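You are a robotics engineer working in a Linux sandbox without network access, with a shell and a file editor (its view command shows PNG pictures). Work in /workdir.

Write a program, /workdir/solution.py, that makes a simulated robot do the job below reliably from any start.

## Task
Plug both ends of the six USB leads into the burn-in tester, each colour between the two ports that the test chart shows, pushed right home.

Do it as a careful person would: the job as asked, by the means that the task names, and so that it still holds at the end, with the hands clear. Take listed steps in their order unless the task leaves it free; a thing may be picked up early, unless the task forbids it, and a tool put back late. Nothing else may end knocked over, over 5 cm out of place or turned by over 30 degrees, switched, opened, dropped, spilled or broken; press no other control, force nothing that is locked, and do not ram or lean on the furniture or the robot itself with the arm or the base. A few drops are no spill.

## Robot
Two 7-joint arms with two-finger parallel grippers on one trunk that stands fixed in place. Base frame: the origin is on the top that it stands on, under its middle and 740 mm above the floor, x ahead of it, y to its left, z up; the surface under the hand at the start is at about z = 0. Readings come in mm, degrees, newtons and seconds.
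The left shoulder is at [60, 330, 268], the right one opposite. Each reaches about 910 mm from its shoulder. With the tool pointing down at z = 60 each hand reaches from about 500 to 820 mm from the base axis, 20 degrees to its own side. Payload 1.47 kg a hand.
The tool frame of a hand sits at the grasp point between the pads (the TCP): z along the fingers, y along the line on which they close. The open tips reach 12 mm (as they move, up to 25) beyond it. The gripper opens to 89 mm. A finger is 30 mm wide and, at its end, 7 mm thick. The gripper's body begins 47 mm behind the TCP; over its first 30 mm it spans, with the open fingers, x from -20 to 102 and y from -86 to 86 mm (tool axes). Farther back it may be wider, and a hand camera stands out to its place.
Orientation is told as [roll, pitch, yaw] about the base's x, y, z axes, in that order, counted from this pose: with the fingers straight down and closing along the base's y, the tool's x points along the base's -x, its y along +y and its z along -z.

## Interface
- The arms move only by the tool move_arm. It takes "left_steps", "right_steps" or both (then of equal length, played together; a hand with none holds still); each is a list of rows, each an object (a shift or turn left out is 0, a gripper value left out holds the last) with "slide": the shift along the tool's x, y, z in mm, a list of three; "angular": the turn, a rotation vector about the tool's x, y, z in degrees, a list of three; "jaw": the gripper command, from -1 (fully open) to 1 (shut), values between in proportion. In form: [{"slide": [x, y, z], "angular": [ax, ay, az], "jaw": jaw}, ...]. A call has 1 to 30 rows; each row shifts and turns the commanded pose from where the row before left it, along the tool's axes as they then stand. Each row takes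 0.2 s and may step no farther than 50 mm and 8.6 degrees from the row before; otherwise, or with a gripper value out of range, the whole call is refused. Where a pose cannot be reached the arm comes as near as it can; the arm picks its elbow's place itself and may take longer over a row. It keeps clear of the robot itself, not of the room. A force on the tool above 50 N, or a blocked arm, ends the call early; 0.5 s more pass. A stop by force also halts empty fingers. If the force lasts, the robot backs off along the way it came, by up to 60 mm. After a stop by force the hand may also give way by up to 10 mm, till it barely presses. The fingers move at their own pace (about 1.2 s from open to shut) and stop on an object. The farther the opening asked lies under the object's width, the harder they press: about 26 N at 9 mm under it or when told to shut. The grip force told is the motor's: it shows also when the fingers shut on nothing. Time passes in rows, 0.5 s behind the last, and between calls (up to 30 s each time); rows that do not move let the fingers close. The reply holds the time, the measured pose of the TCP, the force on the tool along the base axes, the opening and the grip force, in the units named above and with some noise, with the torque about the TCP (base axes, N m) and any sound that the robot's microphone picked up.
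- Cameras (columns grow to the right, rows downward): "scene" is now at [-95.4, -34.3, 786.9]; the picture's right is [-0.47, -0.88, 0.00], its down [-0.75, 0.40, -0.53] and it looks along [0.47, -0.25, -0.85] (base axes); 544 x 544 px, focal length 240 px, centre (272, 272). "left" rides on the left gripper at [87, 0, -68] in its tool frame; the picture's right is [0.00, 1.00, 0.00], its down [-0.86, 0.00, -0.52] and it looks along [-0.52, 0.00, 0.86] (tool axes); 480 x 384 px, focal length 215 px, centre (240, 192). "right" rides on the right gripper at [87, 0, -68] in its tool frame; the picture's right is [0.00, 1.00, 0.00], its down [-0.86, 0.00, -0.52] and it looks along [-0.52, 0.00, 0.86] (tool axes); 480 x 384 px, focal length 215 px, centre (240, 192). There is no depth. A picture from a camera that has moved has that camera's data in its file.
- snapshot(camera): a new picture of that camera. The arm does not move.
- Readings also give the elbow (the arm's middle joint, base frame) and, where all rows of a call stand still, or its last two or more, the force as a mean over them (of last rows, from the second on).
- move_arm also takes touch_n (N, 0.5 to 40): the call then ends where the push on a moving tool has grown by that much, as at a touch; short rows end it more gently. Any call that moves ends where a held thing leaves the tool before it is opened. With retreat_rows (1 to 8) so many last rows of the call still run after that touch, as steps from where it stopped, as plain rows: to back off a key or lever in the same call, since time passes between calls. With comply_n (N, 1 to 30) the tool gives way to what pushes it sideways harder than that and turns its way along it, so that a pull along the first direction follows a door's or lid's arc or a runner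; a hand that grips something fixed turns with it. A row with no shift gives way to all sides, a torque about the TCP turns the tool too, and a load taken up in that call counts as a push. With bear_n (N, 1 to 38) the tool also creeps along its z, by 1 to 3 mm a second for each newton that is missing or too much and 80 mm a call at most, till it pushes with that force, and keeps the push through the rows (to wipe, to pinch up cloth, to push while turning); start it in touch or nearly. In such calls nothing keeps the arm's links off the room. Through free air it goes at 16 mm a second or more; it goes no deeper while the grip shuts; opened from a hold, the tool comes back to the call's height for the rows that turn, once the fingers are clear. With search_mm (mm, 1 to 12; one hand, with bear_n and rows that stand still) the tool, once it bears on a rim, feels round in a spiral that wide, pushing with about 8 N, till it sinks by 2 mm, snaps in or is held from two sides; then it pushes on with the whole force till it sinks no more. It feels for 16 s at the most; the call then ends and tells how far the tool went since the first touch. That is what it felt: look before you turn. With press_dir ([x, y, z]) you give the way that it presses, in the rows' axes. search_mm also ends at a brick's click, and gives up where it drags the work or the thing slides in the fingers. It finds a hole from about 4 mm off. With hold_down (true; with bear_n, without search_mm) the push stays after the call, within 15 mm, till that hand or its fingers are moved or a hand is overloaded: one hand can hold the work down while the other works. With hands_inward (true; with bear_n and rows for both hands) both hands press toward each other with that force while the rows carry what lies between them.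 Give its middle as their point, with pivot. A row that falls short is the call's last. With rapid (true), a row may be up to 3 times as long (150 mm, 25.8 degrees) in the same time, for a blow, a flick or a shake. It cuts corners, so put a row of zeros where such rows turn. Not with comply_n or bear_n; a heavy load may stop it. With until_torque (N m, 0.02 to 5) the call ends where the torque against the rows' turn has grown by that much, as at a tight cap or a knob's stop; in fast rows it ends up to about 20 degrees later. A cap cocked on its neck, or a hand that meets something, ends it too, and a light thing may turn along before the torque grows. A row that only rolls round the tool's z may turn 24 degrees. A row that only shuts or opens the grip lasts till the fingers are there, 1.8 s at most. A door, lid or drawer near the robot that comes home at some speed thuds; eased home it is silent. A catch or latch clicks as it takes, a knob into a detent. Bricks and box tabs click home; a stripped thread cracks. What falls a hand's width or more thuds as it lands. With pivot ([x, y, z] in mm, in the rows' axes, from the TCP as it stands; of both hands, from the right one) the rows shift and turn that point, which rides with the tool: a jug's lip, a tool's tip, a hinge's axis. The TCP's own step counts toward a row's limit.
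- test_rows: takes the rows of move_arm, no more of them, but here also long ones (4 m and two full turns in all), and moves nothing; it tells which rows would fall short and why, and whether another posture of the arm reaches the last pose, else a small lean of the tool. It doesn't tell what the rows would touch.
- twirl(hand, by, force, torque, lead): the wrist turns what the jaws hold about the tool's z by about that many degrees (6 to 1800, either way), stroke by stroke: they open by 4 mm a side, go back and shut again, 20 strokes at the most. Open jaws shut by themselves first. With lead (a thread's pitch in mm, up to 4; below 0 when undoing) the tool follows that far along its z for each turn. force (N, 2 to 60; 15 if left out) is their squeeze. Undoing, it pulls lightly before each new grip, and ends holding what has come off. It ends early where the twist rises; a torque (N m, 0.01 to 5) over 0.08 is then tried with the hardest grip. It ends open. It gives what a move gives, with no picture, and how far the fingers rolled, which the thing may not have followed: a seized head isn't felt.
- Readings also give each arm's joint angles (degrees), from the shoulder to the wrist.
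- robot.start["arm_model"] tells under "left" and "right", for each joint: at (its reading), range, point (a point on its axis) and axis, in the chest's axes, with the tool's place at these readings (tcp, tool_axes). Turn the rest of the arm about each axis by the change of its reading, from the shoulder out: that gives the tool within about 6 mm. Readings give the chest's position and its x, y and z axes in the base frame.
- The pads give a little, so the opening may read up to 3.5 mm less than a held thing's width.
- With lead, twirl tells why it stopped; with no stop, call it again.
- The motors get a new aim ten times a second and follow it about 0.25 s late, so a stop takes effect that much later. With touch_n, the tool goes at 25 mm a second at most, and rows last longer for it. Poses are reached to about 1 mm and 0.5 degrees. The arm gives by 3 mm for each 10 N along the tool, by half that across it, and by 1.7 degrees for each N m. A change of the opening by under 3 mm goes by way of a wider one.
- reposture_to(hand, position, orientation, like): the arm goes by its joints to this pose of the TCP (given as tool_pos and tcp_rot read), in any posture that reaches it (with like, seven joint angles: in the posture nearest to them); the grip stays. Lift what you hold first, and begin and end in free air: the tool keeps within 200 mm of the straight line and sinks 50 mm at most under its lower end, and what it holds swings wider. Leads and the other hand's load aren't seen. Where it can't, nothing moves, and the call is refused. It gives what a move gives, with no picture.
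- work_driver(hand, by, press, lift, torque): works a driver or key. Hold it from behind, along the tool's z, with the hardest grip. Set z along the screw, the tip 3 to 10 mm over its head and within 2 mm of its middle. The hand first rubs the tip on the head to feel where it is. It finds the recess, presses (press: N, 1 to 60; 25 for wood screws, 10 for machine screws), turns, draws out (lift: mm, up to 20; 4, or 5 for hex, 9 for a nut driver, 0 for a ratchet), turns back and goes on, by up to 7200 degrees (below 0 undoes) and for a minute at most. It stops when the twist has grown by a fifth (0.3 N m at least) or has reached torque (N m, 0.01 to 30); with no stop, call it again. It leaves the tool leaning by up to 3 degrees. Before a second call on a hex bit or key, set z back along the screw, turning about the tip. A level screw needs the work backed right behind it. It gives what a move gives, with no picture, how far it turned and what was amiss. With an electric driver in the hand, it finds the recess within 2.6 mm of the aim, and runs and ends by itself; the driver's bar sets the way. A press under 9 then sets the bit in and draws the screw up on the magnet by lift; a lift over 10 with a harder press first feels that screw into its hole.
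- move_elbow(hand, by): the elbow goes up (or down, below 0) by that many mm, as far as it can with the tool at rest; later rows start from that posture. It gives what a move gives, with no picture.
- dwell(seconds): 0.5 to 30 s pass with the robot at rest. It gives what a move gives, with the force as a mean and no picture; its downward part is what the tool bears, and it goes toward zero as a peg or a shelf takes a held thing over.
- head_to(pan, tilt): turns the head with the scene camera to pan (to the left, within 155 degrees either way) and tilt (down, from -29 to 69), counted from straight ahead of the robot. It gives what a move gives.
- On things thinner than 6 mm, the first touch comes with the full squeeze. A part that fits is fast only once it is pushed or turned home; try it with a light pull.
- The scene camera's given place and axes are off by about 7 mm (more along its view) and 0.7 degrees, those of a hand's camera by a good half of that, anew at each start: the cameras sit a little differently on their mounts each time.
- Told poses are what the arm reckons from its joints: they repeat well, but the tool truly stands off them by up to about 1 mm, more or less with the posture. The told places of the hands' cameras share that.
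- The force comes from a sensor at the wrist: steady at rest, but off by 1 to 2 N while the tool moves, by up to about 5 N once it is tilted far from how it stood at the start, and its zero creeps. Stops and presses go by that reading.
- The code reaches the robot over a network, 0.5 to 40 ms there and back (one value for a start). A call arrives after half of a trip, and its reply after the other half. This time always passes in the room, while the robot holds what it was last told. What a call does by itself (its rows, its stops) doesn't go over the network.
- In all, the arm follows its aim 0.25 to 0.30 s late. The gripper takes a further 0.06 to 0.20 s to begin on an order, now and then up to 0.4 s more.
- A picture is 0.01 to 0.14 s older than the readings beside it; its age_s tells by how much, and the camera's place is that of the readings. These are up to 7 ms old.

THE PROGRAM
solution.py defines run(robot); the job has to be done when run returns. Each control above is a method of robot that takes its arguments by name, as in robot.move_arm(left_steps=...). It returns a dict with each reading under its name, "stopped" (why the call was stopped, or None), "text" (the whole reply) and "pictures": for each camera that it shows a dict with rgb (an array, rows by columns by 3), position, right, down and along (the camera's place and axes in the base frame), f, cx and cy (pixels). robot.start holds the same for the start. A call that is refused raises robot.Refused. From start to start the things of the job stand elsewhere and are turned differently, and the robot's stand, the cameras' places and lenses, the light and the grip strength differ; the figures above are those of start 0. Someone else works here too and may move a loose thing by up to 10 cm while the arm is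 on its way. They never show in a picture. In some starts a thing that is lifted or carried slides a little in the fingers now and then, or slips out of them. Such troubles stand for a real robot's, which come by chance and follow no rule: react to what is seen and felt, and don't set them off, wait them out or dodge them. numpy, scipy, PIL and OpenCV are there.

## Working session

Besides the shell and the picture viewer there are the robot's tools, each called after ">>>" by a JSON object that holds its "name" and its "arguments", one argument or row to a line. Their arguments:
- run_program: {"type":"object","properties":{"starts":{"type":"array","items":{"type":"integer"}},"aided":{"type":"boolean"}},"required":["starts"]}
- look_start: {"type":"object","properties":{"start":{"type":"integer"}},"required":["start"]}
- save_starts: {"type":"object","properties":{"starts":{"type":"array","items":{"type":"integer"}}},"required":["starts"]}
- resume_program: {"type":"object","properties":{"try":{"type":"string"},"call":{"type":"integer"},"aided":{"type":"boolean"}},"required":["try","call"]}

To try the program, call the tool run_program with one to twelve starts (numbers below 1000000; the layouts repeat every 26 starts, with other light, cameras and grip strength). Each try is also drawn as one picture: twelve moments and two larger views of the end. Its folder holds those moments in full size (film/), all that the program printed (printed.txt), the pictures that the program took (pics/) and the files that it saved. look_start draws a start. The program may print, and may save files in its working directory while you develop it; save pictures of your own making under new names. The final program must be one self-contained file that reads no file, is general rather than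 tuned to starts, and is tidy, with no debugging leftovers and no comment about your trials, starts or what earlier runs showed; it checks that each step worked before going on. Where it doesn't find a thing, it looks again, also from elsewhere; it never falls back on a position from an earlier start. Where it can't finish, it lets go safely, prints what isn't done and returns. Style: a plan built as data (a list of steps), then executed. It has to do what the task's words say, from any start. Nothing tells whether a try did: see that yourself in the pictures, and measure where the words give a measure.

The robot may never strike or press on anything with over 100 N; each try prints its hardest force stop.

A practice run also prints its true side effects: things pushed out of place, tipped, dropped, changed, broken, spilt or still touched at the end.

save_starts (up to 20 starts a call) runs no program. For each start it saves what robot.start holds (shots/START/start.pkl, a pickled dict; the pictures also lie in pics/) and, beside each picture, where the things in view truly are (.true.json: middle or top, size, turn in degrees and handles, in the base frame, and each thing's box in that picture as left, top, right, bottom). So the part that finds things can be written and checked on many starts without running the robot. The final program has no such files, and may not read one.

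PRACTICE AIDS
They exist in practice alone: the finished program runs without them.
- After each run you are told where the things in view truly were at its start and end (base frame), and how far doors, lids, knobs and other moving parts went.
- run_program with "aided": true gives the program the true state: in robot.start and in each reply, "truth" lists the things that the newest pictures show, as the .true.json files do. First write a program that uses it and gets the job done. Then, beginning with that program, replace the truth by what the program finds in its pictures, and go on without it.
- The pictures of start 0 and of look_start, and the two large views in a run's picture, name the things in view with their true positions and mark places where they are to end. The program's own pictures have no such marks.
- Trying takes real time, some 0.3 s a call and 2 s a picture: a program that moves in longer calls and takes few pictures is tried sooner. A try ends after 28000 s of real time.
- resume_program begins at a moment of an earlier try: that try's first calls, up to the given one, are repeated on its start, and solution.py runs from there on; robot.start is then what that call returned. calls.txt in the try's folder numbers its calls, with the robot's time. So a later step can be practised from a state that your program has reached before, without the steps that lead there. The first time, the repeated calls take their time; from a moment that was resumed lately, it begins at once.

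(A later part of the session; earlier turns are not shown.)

```bash
cd /workdir && cat src/p8c_plugging.py
```

```text
# ---------------------------------------------------------------- plugging a lead in
# A lying plug cannot be gripped so that it could be pushed down into a port. So the left hand holds the lead up by
# its slim plug, and the right hand takes first the hanging wide plug and then the slim one from behind.

LOW_CORNER = np.array([-FINGER_HALF_WIDTH, 0.0, FINGER_REACH])    # of the fingers, in the tool frame
CARRY_HEIGHT = 480.0    # of the TCP, with a hanging lead clear of the plugged ones
LEEWAYS = (0, 55, -35)  # how much farther ahead the left hand stands in each attempt, if the right arm has found no room
AIMS = ((0, 0), (0, 0), (0, 4), (0, -4))    # off a port's middle, for each try at it
CLOSE_AIMS = ((0, 0), (0, -2), (0, 2), (2, -1), (-2, -1), (0, -4), (2, 1), (-2, 1), (0, 4), (2, -3), (-2, -3))


def rear_grip(angle, free):
    """The tool in a plug's frame, holding it from behind at an angle and leaving so much of the body's front free."""
    axes = hand_axes(0, 90 - angle)
    back = free + 2 * FINGER_HALF_WIDTH * np.sin(np.radians(angle))
    return Pose((-back, 0, np.interp(angle, (0, 20), (-13, -7))) - axes @ LOW_CORNER, axes)


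def steep_grips(free):
    """Grips from behind, nearly in line with the plug, with the hand's camera on either side."""
    for angle, camera_inward in ((15, 1), (5, 1), (-5, 1), (-15, 1), (5, 0), (-5, 0), (-15, 0), (-25, 1), (-25, 0)):
        yield Pose(R=turn(X, 180 * (angle < 0))) @ rear_grip(abs(angle), free) @ Pose(R=turn(Z, 180 * (camera_inward != (angle < 0))))


def port_pose(tester, kind, column):
    """The pose of a plug that sits home in a port, its z toward the tester's nearer side."""
    outward = np.sign(kind.row) * Y
    return tester @ Pose((PORT_COLUMNS[column], kind.row, 1.0), np.column_stack([-Z, np.cross(outward, -Z), outward]))


def squared(held, edgewise):
    """A plug's pose in the tool frame once the fingers have shut on it. They set right only a slight roll."""
    along = unit(held.R[:, 0] * (1, 0, 1))
    across = np.sign(held.R[1, 1]) * Y
    square = Pose(held.p * (1, 0, 1), np.column_stack([along, across, np.cross(along, across)]))
    roll = 90 if edgewise else np.degrees(np.arcsin(square.R[:, 2] @ held.R[:, 1]))
    return square @ Pose(R=turn(X, roll * (abs(roll) > 20)))


def plumbed(plug):
    """A wide plug's pose if it hung plumb, with its middle in the same place."""
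    middle = Pose(-WIDE.body[0] / 2 * X)
    return Pose((plug @ middle).p, Rotation.align_vectors([-Z], [plug.R[:, 0]])[0].as_matrix() @ plug.R) @ middle.inverse()


def way_to_port(port, grip, out):
    return [port.shifted(110 * Z + out * port.R[:, 2]) @ grip, port.shifted(35 * Z + out / 2 * port.R[:, 2]) @ grip]


def way_from_port(port, tool):
    clear = tool.shifted(-25 * tool.R[:, 2] + 10 * port.R[:, 2] + 10 * Z)
    return [clear, clear.shifted(150 * Z + 50 * port.R[:, 2] * (port.R[0, 2] > 0))]


def with_cable(balls, foot, length, radius):
    """An arm's balls, and more for a cable that runs straight up from a point."""
    centres = foot + np.outer(np.arange(0, length, radius), Z)
    return np.r_[centres, balls[0]], np.r_[np.full(len(centres), radius), balls[1]]


class Plugging:
    """The work on one lead."""

    def __init__(self, bench, colour):
        self.bench, self.arm, self.left, self.room, self.colour = bench, bench.arm, bench.left, bench.room, colour
        self.gripped = None    # the kind of plug that the right hand has shut on
        self.held = None       # that plug's pose in the tool frame
        self.span = None       # the fingers' opening on it
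        self.handover = None   # how the left hand got the lead
        self.seated = set()    # the kinds of plug that are home
        self.wanted_gap = -2   # between the lead and the tester
        self.picked_at = []    # where the hand has tried to pick the slim plug up
        self.attempt = 0       # of those with the lead in the left hand
        self.empty_grips = 0   # in a row, at a port that was thought to be filled
        self.leeway = 0
        self.setbacks = 0

    @property
    def in_right_hand(self):
        return self.gripped is not None and abs(self.arm.opening - self.span) < 2

    def port(self, kind, room=None):
        return port_pose((room or self.room).tester, kind, self.bench.columns[self.colour, kind])

    def port_place(self, kind):
        return PORT_COLUMNS[self.bench.columns[self.colour, kind]], kind.row

    def note_unplugged(self, *kinds):
        if len(self.seated) == 2:
            self.bench.loose.append(self.colour)
        for kind in kinds:
            self.seated.remove(kind)
            self.room.plugged.remove(self.port_place(kind))

    def note_setback(self, trouble):
        self.setbacks += 1
        self.attempt = (self.attempt + 1) % len(LEEWAYS) if self.left.holds else 0
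        self.leeway = LEEWAYS[self.attempt] if isinstance(trouble, NoWay) else 0
        self.bench.stirred = set(self.bench.loose)
        if isinstance(trouble, Caught):
            self.wanted_gap = 10.0

    # ------------------------------------------------------------ the ways of the two hands

    def high_station(self, room):
        """Where the left hand holds the slim plug while the wide one hangs free."""
        return self.left.station(self.port(WIDE, room).out(-10 * Z), 435, 55, (630, 850)).shifted(self.leeway * X)

    def low_station(self, room):
        """Where the left hand holds the slim plug while the wide one is in its port: never close by the right shoulder."""
        x, y, _ = self.port(WIDE, room).out(-50 * Z)
        return self.left.station(np.array([max(x, 265), y, 0]), 245, 55, (480, 900)).shifted(self.leeway * X)

    def high_room(self, room, plug=None):
        """The room with the lead hanging from the left hand."""
        station = self.high_station(room)
        return replace(room, other_arm=with_cable(self.left.shape(station), (plug or self.hanging(station)).p - 10 * Z, 160, 9))

    def low_room(self, room):
        """The room with the lead running from the wide port up to the left hand."""
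        station = self.low_station(room)
        return replace(room, other_arm=with_cable(self.left.shape(station), self.hanging(station).p + 17 * Z, 230, 25))

    @staticmethod
    def hanging(station):
        """Where the wide plug is to be expected under the left hand."""
        behind = heading(-station.R[:, 0])
        return Pose(station.p + turn(Z, behind) @ (54, 6, -211), turn(Z, behind + 15) @ turn(Y, 90))

    def pick_ways(self, plug, room):
        others = self.bench.other_discs(self.colour)
        for opening, grip in product((OPEN, 18.0), upright_grips(plug)):
            if finger_room(grip, opening, others) > 0 and (opening == OPEN or finger_room(grip, OPEN, others) <= 0):
                outward = np.clip(340 - norm((grip.p - self.arm.model.base)[:2]), 0, 100)
                lift = [grip.shifted(60 * Z), grip.shifted(220 * Z + outward * X)]
                yield Approach(lift[0], [([grip, *lift], room)], (grip, opening, lift))

    def give_ways(self):
        places = (self.port(WIDE).p, self.room.tester.p, *(np.array([x, self.bench.mat[1] + y, 0]) for x in (380, 300) for y in (0, 100)))
        for place, dip, twist in product(places, (30, 10), (0, 180)):
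            station = self.left.station(place, 440, dip)
            grip = station @ Pose(R=turn(X, twist)) @ self.held.inverse()
            if grip.R[:, 2] @ station.R @ (0, 1, 1) < 0.1:
                away = [grip.shifted(-40 * grip.R[:, 2] - back * station.R[:, 0] * (1, 1, 0)) for back in (0, 90)]
                room = replace(self.room, other_arm=self.left.shape(*self.left.way_in(station)))
                yield Approach(away[0], [([grip, *away], room)], (station, grip, away), CARRY_HEIGHT)

    def wide_way(self, room, plug, angle, asides):
        """The approach for taking the hanging plug to its port, after looks from so far to its sides."""
        high, low, port, grip = self.high_station(room), self.low_station(room), self.port(WIDE, room), rear_grip(angle, 2.5)
        looks = [plug @ Pose((0, y, 35)) @ grip for y in (*asides, 0)]
        down = [*way_to_port(port, grip, 40), port @ grip, *way_from_port(port, port @ grip)]
        return Approach(looks[0], [([*looks, plug @ grip], replace(room, other_arm=self.left.shape(high))),
                                   (down, replace(room, other_arm=self.left.shape(low)))], (plug, grip, looks), 200)

    def looking_ways(self, room, plug):
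        for angle, aside in product((30, 24), (65, 45)):
            yield self.wide_way(room, plug, angle, (aside, -aside))

    def taking_ways(self, plug):
        """The approaches for gripping the hanging plug. The fingers can straighten it somewhat."""
        plumb = plumbed(plug)
        parts = (0.9, 0.6) if plumb.gap(plug)[1] > 15 else (0.5,)
        for twist, part, angle in product((0, 180, 8, -8, 172, -172, 15, -15, 165, -165), parts, (30, 24, 38)):
            yield self.wide_way(self.room, plumb.part_way(plug, part) @ Pose(R=turn(X, twist)), angle, ())

    def back_ways(self, room):
        station, port = self.low_station(room), self.port(SLIM, room)
        for grip in steep_grips(7.5):
            down = [*way_to_port(port, grip, 18), port @ grip, *way_from_port(port, port @ grip)]
            yield Approach((station @ grip).shifted(30 * station.R[:, 2] + 40 * Z),
                           [([station @ grip], replace(room, other_arm=self.left.shape(*self.left.way_in(station)))),
                            (down, replace(room, other_arm=None))], grip, 370)

    def unplug_ways(self, room, kind):
        port, room = self.port(kind, room), replace(room, plugged=[place for place in room.plugged if place != self.port_place(kind)])
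        for grip in [rear_grip(30, 4), rear_grip(24, 4), *steep_grips(6)]:
            way = [*way_from_port(port, port @ grip)[::-1], port @ grip]
            yield Approach(way[0], [(way, room), ([way[-1].shifted(250 * Z)], replace(room, other_arm=None))], way)

    def laying_ways(self):
        """The approaches for laying the lead out on a lane of the mat, the clearest first, with the slim plug toward the robot."""
        trail, others, ways = (1 if self.gripped is SLIM else -1) * X, self.bench.other_discs(self.colour)[:, :3], []
        lanes = [self.bench.mat + y * Y + np.outer(np.arange(first, first + 201, 10), trail) for first in (-100, -60, -20) for y in range(-230, 231, 20)]
        lanes.sort(key=lambda lane: -min(self.room.distance(lane).min() / 2, cdist(lane, others).min(), 25))
        for lane, lean, facing in product(lanes, (0, -20), (0, 180)):
            tool = Pose(R=hand_axes(facing, lean))
            plug = tool @ self.held
            if plug.R[:, 0] @ trail < 0.3:
                lowest = min(lowest_point(self.gripped, plug.p, plug.R), tool.out([LOW_CORNER, LOW_CORNER * (-1, 1, 1)])[:, 2].min())
                ways.append([tool.shifted(lane[0] + along * trail + (up - lowest) * Z) for along, up in ((170, 310), (170, 220), (60, 140), (0, 4))])
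        for way, margin in zip(ways, self.arm.model.reaches([way[-1] for way in ways], self.room, OPEN)):
            if margin > 3:
                yield Approach(way[0], [([*way, way[-1].shifted(90 * Z)], self.room)], way, CARRY_HEIGHT)

    def ports_in_reach(self, room):
        """Whether the arm can plug the lead in or, with one end in already, get that out again."""
        if self.seated:
            return self.arm.could_enter(self.unplug_ways(room, *self.seated), room, least=2.5)
        return (self.arm.could_enter(self.back_ways(room), self.low_room(room))
                and self.arm.could_enter(self.looking_ways(room, self.hanging(self.high_station(room))), self.high_room(room)))

    def gap_to(self, tester):
        return np.inf if self.seated else self.bench.lead(self.colour).gap_to(tester)

    def tester_places(self):
        """Poses of the tester that leave the lead uncovered and stand on no plug, the best first."""
        bench, tester, bare, found = self.bench, self.room.tester, replace(self.room, tester=None), []
        rim = grid(np.linspace(-120, 120, 9), (-60, 60), -25).reshape(-1, 3)
        for along, ahead in product(range(-330, 331, 15), range(-45, 106, 15)):
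            place = tester.shifted(along * tester.R[:, 0] * (1, 1, 0) + ahead * X)
            clear = min(bare.distance(place.out(rim)).min(), norm(place.out(rim) - self.arm.model.base).min() - 70)
            gaps = np.array([self.gap_to(place), plug_gap(bench, place)])
            if clear > 20 and (gaps > np.array([self.wanted_gap + 15, 28]) - 12 * (self.setbacks > 3)).all():
                covered, lifted = sum(other.gap_to(place) < 10 for other in bench.leads.values()), passes_plugs(bench, place)
                if not lifted or self.setbacks > 1:
                    cramped = np.maximum(45 - gaps, 0).sum() + max(290 - place.p[0], 0)
                    found.append((np.hypot(along, 1.5 * ahead) + 2 * cramped + 50 * covered + 400 * lifted, place))
        return [place for _, place in sorted(found, key=lambda pair: pair[0])]

    def tester_goal(self):
        """Where to take the tester next: to a good place, or else a part of the way there."""
        tester, places, serves = self.room.tester, [], cache(lambda place: self.ports_in_reach(replace(self.room, tester=place)))
        for place in self.tester_places():
            if all(norm(place.p - other.p) > 20 for other in (tester, *places)):
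                places.append(place)
        for (part, least), place in product(((1, 6), (1, 2.5), (0.5, 2.5), (0.25, 2.5))[:2 + self.setbacks], places):
            goal = tester.part_way(place, part)
            if serves(place) and self.arm.could_enter(slide_ways(self.bench, goal), self.room, 0, least):
                return goal
        raise NoWay("there is no place for the tester")

    # ------------------------------------------------------------ the steps

    def make_way(self):
        """Moves the tester if it stands on the lead, or where the arm cannot serve the lead's ports."""
        for _ in range(4):
            if not self.seated:
                self.bench.lead(self.colour)
            if self.gap_to(self.room.tester) > self.wanted_gap and self.ports_in_reach(self.room):
                return
            move_tester(self.bench, self.tester_goal())
        raise Trouble("the tester is still in the way")

    def bring_within_reach(self):
        failed = []
        for _ in range(6):
            lead = self.bench.lead(self.colour)
            tries = sum(norm(place - lead.path[0]) < 15 for place in self.picked_at)
            if tries < 2 and self.arm.could_enter(self.pick_ways(lead.plug(SLIM), self.room), self.room):
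                return
            failed.append(lead.path[0])
            self.picked_at = []
            drag(self.bench, self.colour, failed)
        raise Trouble("the slim plug stays out of reach")

    def shut_on(self, kind, plug, any_roll=False):
        opening, (_, width, thickness) = self.arm.grip(0), kind.body
        if not (thickness - 0.8 if any_roll else width - 2) < opening < width + 2.5:
            raise Trouble(f"the fingers missed the {kind.name} plug")
        self.gripped, self.span, self.held = kind, opening, squared(self.arm.pose.inverse() @ plug, opening < thickness + 2)

    def check_hold(self):
        if not self.in_right_hand:
            raise Trouble(f"the {self.gripped.name} plug slipped out")

    def release(self, opening):
        self.arm.grip(opening)
        self.gripped = None

    def pick_up(self):
        bench, arm, lead = self.bench, self.arm, self.bench.lead(self.colour)
        arm.grip(OPEN)
        plug = bench.locate_slim(self.colour)
        self.picked_at.append(lead.path[0])
        grip, opening, lift = arm.enter(self.pick_ways(plug, self.room))
        arm.grip(opening)
        set_down_fingers(arm, grip)
        self.shut_on(SLIM, plug, any_roll=True)
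        if arm.move(*lift, mm=10, touch=6):
            arm.move(grip.shifted(3 * Z), mm=15)
            self.release(OPEN)
            raise Caught("the lead is caught")
        del bench.leads[self.colour]
        bench.stirred |= {colour for colour, other in bench.leads.items() if cdist(lead.path, other.path).min() < 25}

    def give_to_left(self):
        arm, left = self.arm, self.left
        arm.rise(CARRY_HEIGHT)
        station, grip, away = self.handover = arm.enter(self.give_ways())
        arm.move(grip, settle=1)
        self.check_hold()
        left.come(station)
        left.grip(0)
        if not left.holds:
            raise Trouble("the left hand missed the slim plug")
        self.release(28)
        arm.move(*away)

    def find_wide(self, expected):
        """The hanging plug's pose, from looks at where it is expected."""
        arm, views = self.arm, []
        for pose in arm.enter(self.looking_ways(self.room, expected))[2]:
            arm.move(pose, settle=2)
            views.append(arm.look())
        plug, merit = self.bench.locate_hanging(self.colour, views, expected)
        NOTE(self.colour, 'hang', round(merit, 2), ERR(self.colour, WIDE, plug), expected.into(plug.p).round(), round(expected.gap(plug)[1]))
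        if merit < 0.22 - 0.03 * self.attempt:
            raise Trouble("the hanging plug is not to be seen")
        self.bench.track_tester(views, 8)
        self.room.other_arm = self.high_room(self.room, plumbed(plug)).other_arm
        return plug

    def take_wide(self):
        arm, left, station = self.arm, self.left, self.high_station(self.room)
        arm.keep_clear(left.shape(left.aim, station))
        left.move(station)
        self.room.other_arm = self.high_room(self.room).other_arm
        expected = self.hanging(station)
        plug = self.find_wide(expected)
        if expected.gap(plug)[0] > 18:    # so far off, it may have been partly behind a finger
            with suppress(NoWay):
                plug = self.find_wide(Pose(plumbed(plug).p, expected.R))
        plug, grip, _ = arm.enter(self.taking_ways(plug))
        NOTE(self.colour, 'take', round(plumbed(plug).gap(plug)[1]), round(np.degrees(np.arcsin(grip.R[0, 0]))))
        arm.move(plug @ grip, mm=10, settle=2)
        self.shut_on(WIDE, plug)

    def bring_wide_down(self):
        station = self.low_station(self.room)
        self.left.move_with_right(station, way_to_port(self.port(WIDE), self.held.inverse(), 40))
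        self.room.other_arm = self.left.shape(station)

    def take_slim(self):
        arm, left, station = self.arm, self.left, self.low_station(self.room)
        if left.aim.gap(station)[0] > 20:
            arm.keep_clear(left.shape(left.aim, station))
        left.move(station)
        self.room.other_arm = self.low_room(self.room).other_arm
        arm.grip(OPEN)
        grip = arm.enter(self.back_ways(self.room))
        arm.move(station @ grip, mm=10, settle=2)
        self.shut_on(SLIM, station)
        left.park()
        arm.move(*way_to_port(self.port(SLIM), self.held.inverse(), 18), mm=15, degrees=6)

    def grip_higher(self, kind):
        """Lets a plug straighten in its port, where it may have wedged short of home, and grips it anew."""
        plug = self.arm.pose @ self.held
        self.arm.grip(kind.body[1] + 6)
        self.arm.aim = self.arm.pose
        self.arm.shift(1.5 * Z)
        self.shut_on(kind, plug)

    def depth(self):
        """How far the held plug is in its port, if it has kept its place in the fingers."""
        return self.gripped.shell[0] - self.room.tester.into((self.arm.pose @ self.held).p)[2]

    def work_wide_in(self, unloaded):
        """Seeks the port lightly, since a harder push on its rim would drag the tester about."""
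        arm, rim = self.arm, min(self.depth(), 2)
        if arm.press(-Z, 3.5 + max(unloaded[2], 0), rows=3, search_mm=5) or self.depth() > rim + 2.5:
            arm.press(-Z, 22)
        if "snap" in arm.heard or self.depth() > WIDE.shell[0] - 3.5:
            arm.relax(unloaded)
            self.grip_higher(WIDE)
            arm.press(-Z, 25)

    def work_slim_in(self):
        arm = self.arm
        entered = self.depth() > 2.5 or arm.press(-Z, 12, rows=3, search_mm=5)
        if entered and "snap" not in arm.heard:
            arm.press(-Z, 22)
        if "snap" in arm.heard:
            arm.press(-Z, 18, rows=3)

    def push_home(self, kind):
        """A plug counts as home only once it has been heard to snap in."""
        arm, length = self.arm, kind.shell[0]

        def above(height, aside):
            return self.port(kind) @ Pose((-height, *aside)) @ self.held.inverse()

        for aside in AIMS[:2] if self.left.holds else CLOSE_AIMS if self.bench.tester_rolls else AIMS:
            arm.move(above(length + 4, aside), mm=12, settle=3)
            if self.bench.track_tester([arm.look()], 1.5):
                arm.move(above(length + 4, aside), mm=12, settle=3)
            self.check_hold()
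            unloaded, arm.heard = arm.force, ""
            NOTE(self.colour, 'held', ERR(self.colour, kind, arm.pose @ self.held))
            arm.move(above(length - 6, aside), mm=2, touch=4)
            first = self.depth()
            if kind is WIDE:
                self.work_wide_in(unloaded)
            else:
                self.work_slim_in()
            NOTE(self.colour, kind.name, '%.1f %.1f' % (first, self.depth()), [arm.heard], self.port(kind).into((arm.pose @ self.held).p)[1:])
            slipped = self.depth() > length + 4
            arm.relax(unloaded)
            if "snap" in arm.heard:
                break
            arm.shift(max(self.depth() + 4, 2) * Z, mm=5)
            if slipped:
                raise Trouble(f"the {kind.name} plug turned in the fingers")
        else:
            raise Trouble(f"the {kind.name} plug does not go in")
        self.seated.add(kind)
        self.room.plugged.append(self.port_place(kind))
        if len(self.seated) == 2:
            self.bench.loose.remove(self.colour)
        self.release(kind.body[1] + 9)
        arm.aim = arm.pose
        arm.move(*way_from_port(self.port(kind), arm.aim), mm=20, settle=2)
        arm.aim = arm.pose

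    # ------------------------------------------------------------ the steps after a mishap

    def back_out(self):
        self.gripped = None
        self.arm.back_out()

    def take_back(self):
        """Undoes the handover."""
        arm, left, (station, grip, away) = self.arm, self.left, self.handover
        arm.keep_clear(left.shape(left.aim, station))
        left.move(station)
        self.room.other_arm = left.shape(station)
        arm.go(away[1], ([away[0], grip], replace(self.room, other_arm=left.shape(*left.way_in(station)))), height=370)
        arm.move(away[0], grip, mm=15, settle=2)
        self.shut_on(SLIM, station, any_roll=True)

    def unplug(self, kind):
        arm = self.arm
        arm.grip(kind.body[1] + 9)
        if arm.move(*arm.enter(self.unplug_ways(self.room, kind)), mm=10, touch=6):
            raise Trouble("the hand met something on its way to the plug")
        self.empty_grips = self.empty_grips + 1 if arm.grip(0) < kind.body[2] - 1 else 0
        if self.empty_grips > 1:
            self.note_unplugged(kind)
        self.shut_on(kind, self.port(kind))
        self.note_unplugged(kind)
        arm.shift(22 * Z, mm=2)
        if self.left.holds:
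            self.left.move_with_right(self.left.aim.shifted(175 * Z), [arm.aim.shifted(140 * Z)])
            self.room.other_arm = self.left.shape(self.left.aim)
        elif arm.shift(230 * Z, mm=10, touch=7):
            self.release(OPEN)
            raise Trouble("the lead is caught among the others")

    def lay_down(self):
        arm = self.arm
        arm.rise(CARRY_HEIGHT)
        *way, last = arm.enter(self.laying_ways())
        arm.move(*way, last.shifted(25 * Z), mm=15)
        arm.move(last, mm=5, touch=4)
        self.release(OPEN + 6)
        arm.shift(90 * Z, mm=20)

    def lay_down_with_left(self):
        left = self.left
        spots = (self.bench.mat + grid((-80, 0, 80), (0, 70, 140), 18)).reshape(-1, 3)
        merits = np.minimum(self.room.distance(spots), 720 - norm(spots - left.model.base))
        spot = Pose(spots[np.argmax(merits)] + FINGER_REACH * Z, hand_axes(0)) @ left.GRIP.inverse()
        self.arm.rise(FREE_HEIGHT)
        left.draw_in(0)
        self.arm.keep_clear(left.shape(*left.way_down(spot)))
        left.come_down(spot)
        left.grip(24)
```

```bash
cd /workdir && cat exp_peck.py && ls runs | tail -8 && for d in runs/049*; do echo == $d; cat $d/notes.txt | cut -c1-200 | head -90; done
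```

```text
_take=Plugging.take_slim; CNT=[0]
def _t(w):
    _take(w); CNT[0]+=1; rng=np.random.default_rng(int(abs(w.arm.mount[0])*1e4)+CNT[0]); a=rng.uniform(0,6.28); e=np.array([0,2.2*np.cos(a),3*np.sin(a)])
    w.held=w.held@Pose(-e); w.plain=(CNT[0]+int(abs(w.arm.mount[0])*1e4))%2; NOTE('INJ',e,'plain' if w.plain else 'search',w.bench.tester_rolls)
Plugging.take_slim=_t
def _in(w):
    arm=w.arm; t=arm.robot.t; T=w.room.tester
    if w.plain: arm.press(-Z,12,rows=4); entered=w.depth()>3
    else: entered=w.depth()>2.5 or arm.press(-Z,12,rows=3,search_mm=1.5)
    NOTE('   peck %.1fs d%.1f'%(arm.robot.t-t,w.depth()),[arm.heard],bool(entered),T.p)
    if entered and 'snap' not in arm.heard: arm.press(-Z,20,rows=3)
    if 'snap' in arm.heard: arm.press(-Z,18,rows=3)
Plugging.work_slim_in=_in
class Done(Exception): pass
def move_tester(*a): raise Done
def _un(*a): raise Done
Plugging.unplug=_un
_run=run
def run(robot):
    try: _run(robot)
    except Done: pass
048_start305
048_start306
048_start316
048_start327
048_start331
049_start286
049_start300
049_start305
== runs/049_start286
felt [ 343.7 -332.2   50.1] [ 0.1 -0.1 -0.2]
blue lying 0.71 0.37 None [-0.  0.  1.]
clear 30
  plumb/askew 0.56 0.44 0
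blue hang 0.56 None [-2. -6.  7.] 15
blue take 2 30
blue held None
blue wide 3.2 12.1 ['snap'] [-0.2  2.2]
INJ [ 0.   0.8 -2.8] plain True
blue held None
   peck 1.3s d-1.0 [''] False [ 343.8 -332.1   50.1]
blue slim -1.5 -1.0 [''] [-0.4 -4.1]
blue held None
   peck 1.4s d-1.0 [''] False [ 346.2 -333.3   50.2]
blue slim -1.4 -1.0 [''] [-0.9 -3.5]
blue held None
   peck 1.4s d2.0 [''] False [ 346.2 -333.3   50.2]
blue slim -0.4 2.0 [''] [-0.4  2.1]
blue held None
   peck 1.3s d-0.8 [''] False [ 346.2 -333.3   50.2]
blue slim -1.5 -0.8 [''] [ 1.6 -1.9]
blue held None
   peck 1.4s d-0.7 [''] False [ 346.2 -333.3   50.2]
blue slim -1.3 -0.7 [''] [-2.3 -2.7]
blue held None
   peck 1.4s d-1.0 [''] False [ 347.5 -333.8   49.9]
blue slim -1.5 -1.0 [''] [-0.2 -6.3]
blue held None
   peck 1.4s d-0.9 [''] False [ 349.9 -334.7   50.1]
blue slim -1.6 -0.9 [''] [ 2.2 -1.1]
blue held None
   peck 1.4s d-1.4 [''] False [ 352.4 -335.4   49.9]
blue slim -1.5 -1.4 [''] [-2.4  0.6]
blue held None
   peck 1.3s d-1.2 [''] False [ 352.4 -335.4   49.9]
blue slim -1.6 -1.2 [''] [0.  1.9]
blue held None
   peck 1.4s d-0.9 [''] False [ 354.9 -336.7   50.1]
blue slim -1.5 -0.9 [''] [ 2.3 -5.4]
blue held None
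   peck 1.4s d-1.0 [''] False [ 356.9 -337.8   50.1]
blue slim -1.5 -1.0 [''] [-1.7 -5.4]
== runs/049_start300
felt [ 350.8 -330.4   49.2] [ 0.3  0.3 -1.3]
white lying 0.54 0.26 None [-0.  0.  1.]
clear 30
  plumb/askew 0.43 0.31 0
white hang 0.43 None [ 2. -6.  6.] 4
white take 1 30
white held None
white wide 3.3 12.2 ['snap'] [0.1 0. ]
INJ [ 0.  -2.  -1.2] plain True
white held None
   peck 1.3s d-2.1 [''] False [ 350.6 -330.    49.2]
white slim -2.7 -2.1 [''] [ 0.7 -3.4]
white held None
   peck 1.3s d-2.2 [''] False [ 353.8 -327.8   49.2]
white slim -2.7 -2.2 [''] [-0.5 -4.3]
white held None
   peck 1.4s d-2.1 [''] False [ 356.3 -326.2   49.1]
white slim -2.9 -2.1 [''] [-0.7 -0.6]
white held None
   peck 1.4s d2.8 ['snap'] False [ 359.4 -324.9   49. ]
white slim -0.9 4.3 ['snap'] [ 0.5 -6. ]
yellow lying 0.69 0.38 None [-0. -0.  1.]
clear 30
  plumb/askew 0.54 0.41 0
yellow hang 0.54 None [ 3. -7.  3.] 18
yellow take 0 30
yellow held None
yellow wide 3.8 16.8 ['snap'] [-3.3 -8.8]
INJ [0.  0.2 3. ] search True
yellow held None
   peck 4.0s d2.6 ['snap'] True [ 347.9 -323.    49. ]
yellow slim -3.4 3.6 ['snap'] [ 1. -7.]
green lying 0.68 0.32 None [-0.  0.  1.]
clear 30
  plumb/askew 0.64 0.52 0
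green hang 0.64 None [ 3. -6. -0.] 11
green take 2 30
green held None
green wide 1.8 17.5 ['snap'] [-0.8 -4.8]
INJ [ 0.  -1.7  1.9] plain True
green held None
   peck 1.3s d-3.5 [''] False [ 342.5 -324.5   48.8]
green slim -4.3 -3.5 [''] [-0.5 -4. ]
green held None
   peck 1.4s d-0.3 [''] False [ 346.2 -324.    48.9]
green slim -3.3 -0.3 [''] [-0.4 -3.6]
green held None
   peck 1.3s d-3.5 [''] False [ 350.5 -321.7   48.7]
green slim -4.1 -3.5 [''] [-0.5 -1.9]
green held None
   peck 1.4s d1.6 [''] False [ 354.1 -320.9   48.8]
green slim -2.5 1.6 [''] [ 1.1 -3.2]
blue drag 12.9 [  96. -627.   28.] [ 0.  -0.1 -1. ] [40. 60.  0.] -> [ 132. -571.    4.] call 355
blue drag 12.3 [ 135. -570.   26.] [ 0.  0. -1.] [80.  0.  0.] -> [ 211. -570.    4.] call 388
blue lying 0.62 0.36 None [-0. -0.  1.]
clear 30
  plumb/askew 0.57 0.46 0
blue hang 0.57 None [ 0. -9.  5.] 18
blue take 2 30
blue held None
blue wide 3.6 17.7 ['snap'] [  1.2 -10.8]
INJ [ 0.   1.5 -2.2] search True
blue held None
   peck 8.7s d3.1 ['snap'] True [ 338.9 -316.2   48.7]
blue slim -4.5 3.6 ['snap'] [-0.1 -6.3]
== runs/049_start305
felt [ 363.7 -408.    50.7] [-0.2  0.6 -0.4]
blue lying 0.73 0.4 None [-0. -0.  1.]
clear 30
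  plumb/askew 0.59 0.47 0
blue hang 0.59 None [-2. -5.  2.] 6
blue take 2 30
blue held None
blue wide 1.3 13.1 ['snap'] [-0.5  1.1]
INJ [0.  1.9 1.5] search True
blue held None
   peck 4.1s d5.5 ['snap'] True [ 363.1 -408.1   50.7]
blue slim -1.5 5.9 ['snap'] [ 0.9 -6. ]
green lying 0.7 0.36 None [-0.  0.  1.]
clear 30
  plumb/askew 0.53 0.41 0
green hang 0.53 None [ -1. -14.  -3.] 28
green take 1 30
green held None
green wide 3.8 14.6 ['snap'] [-0.8 -6.9]
INJ [0.  1.6 2.1] plain True
green held None
   peck 1.3s d-0.1 [''] False [ 356.7 -410.8   49.9]
green slim -0.6 -0.1 [''] [-0.1 -1.8]
green held None
   peck 1.3s d0.8 [''] False [ 358.9 -410.4   49.9]
green slim -0.6 0.8 [''] [-0.8 -3.4]
green held None
   peck 1.3s d-0.2 [''] False [ 358.9 -410.4   49.9]
green slim -0.9 -0.2 [''] [0.3 0.6]
green held None
   peck 1.3s d-0.3 [''] False [ 362.4 -410.    50.1]
green slim -0.8 -0.3 [''] [ 1.6 -1.8]
green held None
   peck 1.4s d4.2 [''] True [ 364.9 -408.9   49.9]
green slim 0.6 7.1 ['snap'] [-3.3 -5.3]
white drag 12.4 [ 199. -279.   26.] [ 0.  0. -1.] [80. 80.  0.] -> [ 275. -200.    4.] call 296
white lying 0.64 0.25 None [-0.  0.  1.]
clear 30
  plumb/askew 0.42 0.3 0
white hang 0.42 None [-1.  7.  2.] 24
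white take 2 30
white held None
clear 10
  plumb/askew 0.39 0.28 1
white hang 0.39 None [ 5.  5. -9.] 15
white take 2 30
white held None
white wide 3.6 13.9 ['snap'] [ 5.3 -6.4]
clear -8
INJ [ 0.  -1.9  1.6] search True
white held None
   peck 17.1s d-0.8 [''] False [ 356.9 -404.    49.8]
white slim -1.0 -0.8 [''] [ 1.4 -1. ]
white held None
   peck 3.7s d6.8 [''] True [ 356.9 -404.    49.8]
white slim -0.9 13.8 [''] [ 0.3 -5.7]
```

```bash
cd /workdir && cat src/p9_plan.py src/p7_survey.py
```

```text
# ---------------------------------------------------------------- the plan

MOST_SETBACKS = 12   # with one lead
MOST_MISHAPS = 36    # in all


@dataclass
class Step:
    text: str
    action: object
    arguments: tuple = ()
    work: Plugging = None    # the work that it is part of


def steps_of(work, *steps):
    return [Step(f"{work.colour} lead: {text}", *rest, work=work) for text, *rest in steps]


def survey_steps(bench):
    return [Step("move the left arm aside", bench.left.get_ready),
            Step("find the tester", bench.find_tester),
            Step("measure the tester", bench.calibrate),
            Step("read the chart", bench.read_chart),
            Step("find the leads", bench.survey_leads)]


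def fetch_steps(work):
    return steps_of(work, ("get the tester out of the way", work.make_way),
                    ("bring the slim plug within reach", work.bring_within_reach),
                    ("pick it up", work.pick_up),
                    ("give it to the left hand", work.give_to_left))


def wide_steps(work):
    return steps_of(work, ("take the hanging wide plug", work.take_wide),
                    ("bring the wide plug down", work.bring_wide_down),
                    ("push the wide plug home", work.push_home, (WIDE,)))


def slim_steps(work):
    return steps_of(work, ("take the slim plug back", work.take_slim),
                    ("push the slim plug home", work.push_home, (SLIM,)))


def recovery_steps(work):
    """After a mishap: the steps that finish a lead which the left hand still holds, or else get it back on the bench."""
    left, hopeful = work.left, work.setbacks < MOST_SETBACKS
    draw_off, park, measure, reach, unplug, take_back, lay_down, let_go = steps_of(
        work, ("draw the right hand off", work.back_out),
        ("move the left arm aside", left.park),
        ("measure the tester", work.bench.check_tester),
        ("bring the tester within reach", work.make_way),
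        ("unplug it", work.unplug, tuple(work.seated)),
        ("take it from the left hand", work.take_back),
        ("lay it down", work.lay_down),
        ("let go of it", work.lay_down_with_left))
    if left.holds and hopeful and work.attempt:
        return [draw_off, *([] if work.seated else wide_steps(work)), *slim_steps(work)]
    if left.holds and hopeful:
        return [draw_off, *([unplug, draw_off] if work.seated else []), take_back, park, lay_down, measure]
    if left.holds and not work.seated:
        return [draw_off, let_go, park, measure]
    if hopeful and len(work.seated) == 1:
        return [draw_off, park, measure, reach, unplug, lay_down, measure]
    if work.in_right_hand and not work.seated:
        return [park, lay_down, measure]
    return [draw_off, park, measure]


def lead_order(bench, works):
    """The loose leads: the uncovered and the upper ones first, and from the tester outward."""
    waiting, order = [colour for colour in bench.loose if works[colour].setbacks < MOST_SETBACKS], []

    def rank(colour):
        lead = bench.leads.get(colour)
        if lead is None:
            return works[colour].setbacks // 2, 2, 0, 0
        others = [bench.leads[other] for other in waiting if other != colour and other in bench.leads]
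        hemmed_in = any(finger_room(upright_grips(lead.plug(SLIM))[0], 18, other.discs()) <= 0 for other in others)
        gap, along = lead.gap_to(bench.room.tester), bench.room.tester.into(lead.path.mean(0))[0]
        covered = gap <= works[colour].wanted_gap
        return works[colour].setbacks // 2, covered, sum(lead.lies_under(other) for other in others) + 1.5 * hemmed_in, -along if covered else gap

    while waiting:
        order.append(min(waiting, key=rank))
        waiting.remove(order[-1])
    return order


def check_ports(bench, works):
    """Looks whether the ports that should be filled are so."""
    views = bench.check_tester()
    empty = [tuple(place[:2]) for view in views for place in match_marks(view, bench.room.tester, 2)[0]]
    NOTE('empty', [place for place in empty if abs(place[1]) < 30])
    for work in works.values():
        missing = {kind for kind in work.seated if empty.count(work.port_place(kind)) > len(views) / 2}
        if missing:
            work.note_unplugged(*missing)
            raise Unplugged(work)


def job_steps(bench, works):
    steps = []
    for colour in lead_order(bench, works):
        steps += fetch_steps(works[colour]) + wide_steps(works[colour]) + slim_steps(works[colour])
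    return steps + [Step("put the tester back", put_tester_back, (bench,)), Step("check the ports", check_ports, (bench, works))]


def execute(plan, robot):
    """Does the steps, taking each off the plan. Gives the one that could not be done and the reason, or None."""
    while plan:
        step = plan[0]
        TAG[0] = step.text
        try:
            step.action(*step.arguments)
        except (Trouble, robot.Refused, ValueError) as trouble:    # the last comes from a fit with too little to go on
            print(f"{step.text}: {trouble}"[:130], robot.n)
            return step, trouble
        del plan[0]
    return None


def run(robot):
    robot = Spy(robot)
    bench = Bench(robot)
    works = {colour: Plugging(bench, colour) for colour in COLOURS}
    survey, recovery = survey_steps(bench), []
    if all(execute(survey, robot) for _ in range(3)):
        print("Not done: no lead is plugged in.")
        return
    for _ in range(MOST_MISHAPS):
        mishap = execute(recovery, robot) or execute(job_steps(bench, works), robot)
        if mishap is None:
            break
        step, trouble = mishap
        work = trouble.work if isinstance(trouble, Unplugged) else step.work
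        if work:
            work.note_setback(trouble)
        recovery = recovery_steps(work) if work else [Step("measure the tester", bench.check_tester)]
    for colour in bench.loose:
        print(f"Not done: the {colour} lead is not plugged in at both ends.")
    if bench.home.gap(bench.room.tester)[0] > 40:
        print("Not done: the tester is not back in its place.")
# ---------------------------------------------------------------- getting to know the workplace

class Bench:
    """The workplace as the right hand's camera finds it."""

    def __init__(self, robot):
        self.robot = robot
        self.mat = find_mat([View(picture) for picture in robot.start["pictures"].values()])
        self.room = Room(self.mat, floor=60.0, chart=chart_pose(self.mat + 180 * X))
        self.arm = Arm(robot, self.room)
        self.left = LeftHand(self.arm)
        self.tint = None        # of the right hand's camera
        self.columns = None     # of the ports, by colour and kind of plug
        self.home = None        # where the tester belongs
        self.balked_tilts = []  # with which the left hand has not got to the tester's end
        self.loose = list(COLOURS)
        self.leads = {}         # how the loose leads were last seen to lie
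        self.stirred = set(COLOURS)    # those that may have moved since
        self.decoys = {colour: [(self.arm.model.base, 70), (np.zeros(3), 50)] for colour in COLOURS}

    @property
    def tester_rolls(self):
        """Whether it stands on two leads, where it yields to the lightest push."""
        return sum(lead.gap_to(self.room.tester) < -2 for lead in self.leads.values()) > 1

    def photograph(self, choices):
        """Takes pictures from the first of some series of poses that the arm has room for."""
        for poses in choices:
            try:
                self.arm.go(poses[0], (poses, replace(self.room, shy=True)))
            except (NoWay, FellShort):
                continue
            views = [self.arm.look()]
            for pose in poses[1:]:
                self.arm.move(pose, mm=48, settle=2)
                views.append(self.arm.look())
            return views
        raise NoWay("no room for the camera")

    def read_chart(self):
        for aside in (0, 60, -60):
            middle = self.room.chart.out((0, 170, 0))
            view, = self.photograph([sight(middle, 300, 0, slant, aside)] for slant in (35, 20, 5))
            chart, score = find_chart(view, self.mat + 190 * X)
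            self.columns = read_chart(view, chart) if score > 0.3 else None
            if self.columns:
                self.room.chart = chart
                return
        raise Trouble("the chart cannot be read")

    def find_tester(self):
        self.arm.grip(0)
        self.arm.shift(max(0, 390 - self.arm.aim.p[2]) * Z)
        for place in (self.mat, self.mat + 120 * Y, self.mat - 120 * Y):
            view, = self.photograph([sight(place, 400, 0, slant)] for slant in (-10, -25))
            tester, score = search_tester(view, place, 170, range(-150, -29, 3))
            if score > 0.4:
                self.room.tester, self.room.floor = tester, 0.0
                return
        raise Trouble("the tester is not to be seen")

    def feel_tester(self):
        """A point of the tester's top as the fingertips find it, or None."""
        arm, tester = self.arm, self.room.tester
        tools = [tester @ Pose((u, 0, FINGER_REACH), hand_axes(facing)) for u in (0, -60, 60) for facing in (90, 45, 135)]
        tool = arm.enter(Approach(tool.shifted(50 * Z), [([tool.shifted(10 * Z)], self.room)], tool) for tool in tools)
        arm.move(tool.shifted(8 * Z), mm=15, settle=2)
        arm.move(tool.shifted(-8 * Z), mm=1.5, touch=4)
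        tip = arm.pose.out(FINGER_REACH * Z)
        arm.move(tool.shifted(50 * Z))
        NOTE('felt', tip, tester.into(tip))
        return tip if abs(tester.into(tip)[2]) < 5 else None

    def calibrate(self):
        """Finds how the camera sits on the hand, from the tester's marks seen from several sides."""
        views = []
        for distance, facing, slant, aside in ((200, 0, -30, 0), (170, 0, 15, 0), (160, 50, -5, 40), (190, 90, -20, 0),
                                               (160, -50, -5, -40), (190, -90, -20, 0), (260, 0, -10, 0)):
            try:
                views += self.photograph([[sight(self.room.tester.p, distance, facing, slant, aside)]])
            except NoWay:
                continue
        tester = self.room.tester
        for _ in range(2):
            tester, self.arm.mount, agree = fit_tester(views, tester, self.arm.mount)
        if agree < 40:
            raise Trouble("the tester's marks are not clear")
        self.room.tester = tester
        tester, self.arm.mount, _ = fit_tester(views, tester, self.arm.mount, self.feel_tester())
        mat = find_mat(views)
        if norm(mat - self.mat) < 40:
            self.mat = self.room.mat = mat
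        self.room.tester, self.home, self.tint = tester, tester, camera_tint(views, self.mat)

    def evidence(self, view, colour):
        view.bench = bench_pixels(view, self.room)
        return Evidence(view, likeness(view, colour, self.tint, 40))

    def survey_leads(self):
        views = []
        for offset in ((200, 170), (30, 170), (-150, 170), (-150, -170), (30, -170), (200, -170)):
            try:
                views += self.photograph([sight(self.mat + (*offset, 0), 320, 0, slant, aside)] for slant in (0, -15, -30, -40) for aside in (0, -60))
            except NoWay:
                continue
        if len(views) < 3:
            raise NoWay("no room for the camera")
        self.track_tester(views, 2.5)
        for view in views:
            view.bench = bench_pixels(view, self.room)
        self.leads, self.stirred = find_leads(views, self.loose, self.tint, self.room, self.leads, self.decoys), set()

    def lead(self, colour):
        """A loose lead as it lies now."""
        if colour in self.stirred or colour not in self.leads:
            self.survey_leads()
        if colour not in self.leads:
            raise Trouble("the lead is not to be seen")
        return self.leads[colour]

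    def other_discs(self, colour):
        return np.concatenate([[(0, 999, 0, 0)]] + [lead.discs() for other, lead in self.leads.items() if other != colour])

    def locate_slim(self, colour):
        """The pose of a loose lead's slim plug, from a close look."""
        lead = self.lead(colour)
        near = lead.path[0]
        evidence = [self.evidence(view, colour) for view in self.views_of(near, 170, (12, 30), 3)]
        self.track_tester([item.view for item in evidence], 8)
        for reach in (30, 90):
            span = np.arange(-reach, reach + 1, 2.0)
            points = np.stack([grid(span + near[0], span + near[1], z) for z in np.arange(2, 30, 2.0)])
            plug, merit = find_lying_plug(evidence, SLIM, np.r_[plug_places(evidence, points, 3), [near]])
            other = find_lying_plug(evidence, WIDE, plug.out([-11 * X]))[1]
            NOTE(colour, 'lying', round(merit, 2), round(other, 2), ERR(colour, SLIM, plug), plug.R[2])
            if other > max(0.4, merit + 0.03):
                self.leads[colour] = Lead(lead.path[::-1], lead.shown[::-1])
                raise Trouble("the slim plug is at the other end")
            if merit > (0.33 if norm(plug.out(-11 * X) - near) < 8 else 0.4):
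                return plug
        self.decoys[colour].append((near, 20))
        raise Trouble("the slim plug is not where it was")

    def locate_hanging(self, colour, views, expected):
        if colour != "white":
            return find_hanging_plug([self.evidence(view, colour) for view in views], expected)
        return find_hanging_plug([Evidence(view, paleness(view, self.tint), 0.1) for view in views], expected)

    def track_tester(self, views, tolerance):
        """Checks in pictures that the tester stands where it did, and follows it if not. Tells whether it has moved."""
        known = self.room.tester
        tester, _, agree = fit_tester(views, known)
        if agree < 6:
            nearest = min(views, key=lambda view: norm(view.pose.p - known.p))
            rough, _ = search_tester(nearest, known.p, 110, heading(known.R[:, 0]) + np.arange(-30, 31, 3))
            tester, _, agree = fit_tester(views, rough)
        moved = agree >= 6 and norm(tester.out([(-95, 0, 0), (95, 0, 0)]) - known.out([(-95, 0, 0), (95, 0, 0)])).max() > tolerance
        self.room.tester = tester if moved else known
        if self.room.tester.gap(known)[0] > 48:    # someone else has given it a new place
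            self.home = self.home.shifted(tester.p - known.p)
        return moved

    def check_tester(self):
        """Measures anew where the tester stands."""
        for reach in (20, 170):
            known, views = self.room.tester, []
            for facings in ((0, 20, -20), (50, 80, 30), (-50, -80, -30)):
                try:
                    views += self.photograph([sight(known.p, far, facing, slant)] for far in (220, 300, 360) for facing in facings for slant in (-15, -30))
                except NoWay:
                    continue
            for farther, view in product((0, 50), views):
                rough, _ = search_tester(view, known.p, reach + farther, heading(known.R[:, 0]) + np.arange(-30, 31, 3))
                tester, _, agree = fit_tester(views, rough)
                if agree >= 14:
                    self.room.tester = tester
                    return views
            self.find_tester()
        raise Trouble("the tester's marks are not clear")

    def views_of(self, target, distance, slants, count, height=FREE_HEIGHT):
        """Pictures of a place from several directions, at these angles from the vertical."""
        arm, shy, outward = self.arm, replace(self.room, shy=True), heading(target - self.arm.model.base)
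        choices, views, taken = [], [], []
        for slant, side in product(slants, range(0, 360, 30)):
            direction = turn(Z, outward + side) @ turn(Y, slant) @ Z
            if self.room.distance(target + np.outer(np.arange(20, distance, 10), direction)).min() < 5:
                continue
            for far, facing, lean in product((1, 1.3, 1.6), (0, -35, 35, -70, 70), (0, -15, 15, -30)):
                axes = hand_axes(outward + facing, lean)
                right, down, along = -direction @ axes @ CAMERA_AXES
                pose = Pose(target + far * distance * direction - axes @ CAMERA_PLACE, axes)
                if abs(right) < 0.7 * along and -0.6 * along < down < 0.4 * abs(right) - 0.12 * along and shy.takes_hand(pose, arm.opening):
                    choices.append((pose, direction, 40 * far + abs(facing) / 10))

        def merit(choice):
            pose, direction, cost = choice
            return min([50] + [60 * norm(direction - other) for other in taken]) - cost - np.dot(arm.aim.gap(pose), (0.02, 0.1))

        while choices and len(views) < count:
            choices.sort(key=merit, reverse=True)
            chosen = next((choice for choice in choices[:100] if arm.grade(([choice[0]], shy)) >= 5), None)
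            if not chosen and len(views) >= 2:
                break
            try:
                if chosen:
                    arm.move(chosen[0], mm=48, settle=2)
                else:
                    chosen = choices[0]
                    arm.go(chosen[0], height=height, least=3)
            except (NoWay, FellShort):
                choices = [choice for choice in choices if norm(choice[0].p - chosen[0].p) > 25]
                continue
            views.append(arm.look())
            taken.append(chosen[1])
            choices = [choice for choice in choices if norm(choice[1] - chosen[1]) > 0.25]
        if len(views) < 2:
            raise NoWay("no room for the camera")
        return views
```

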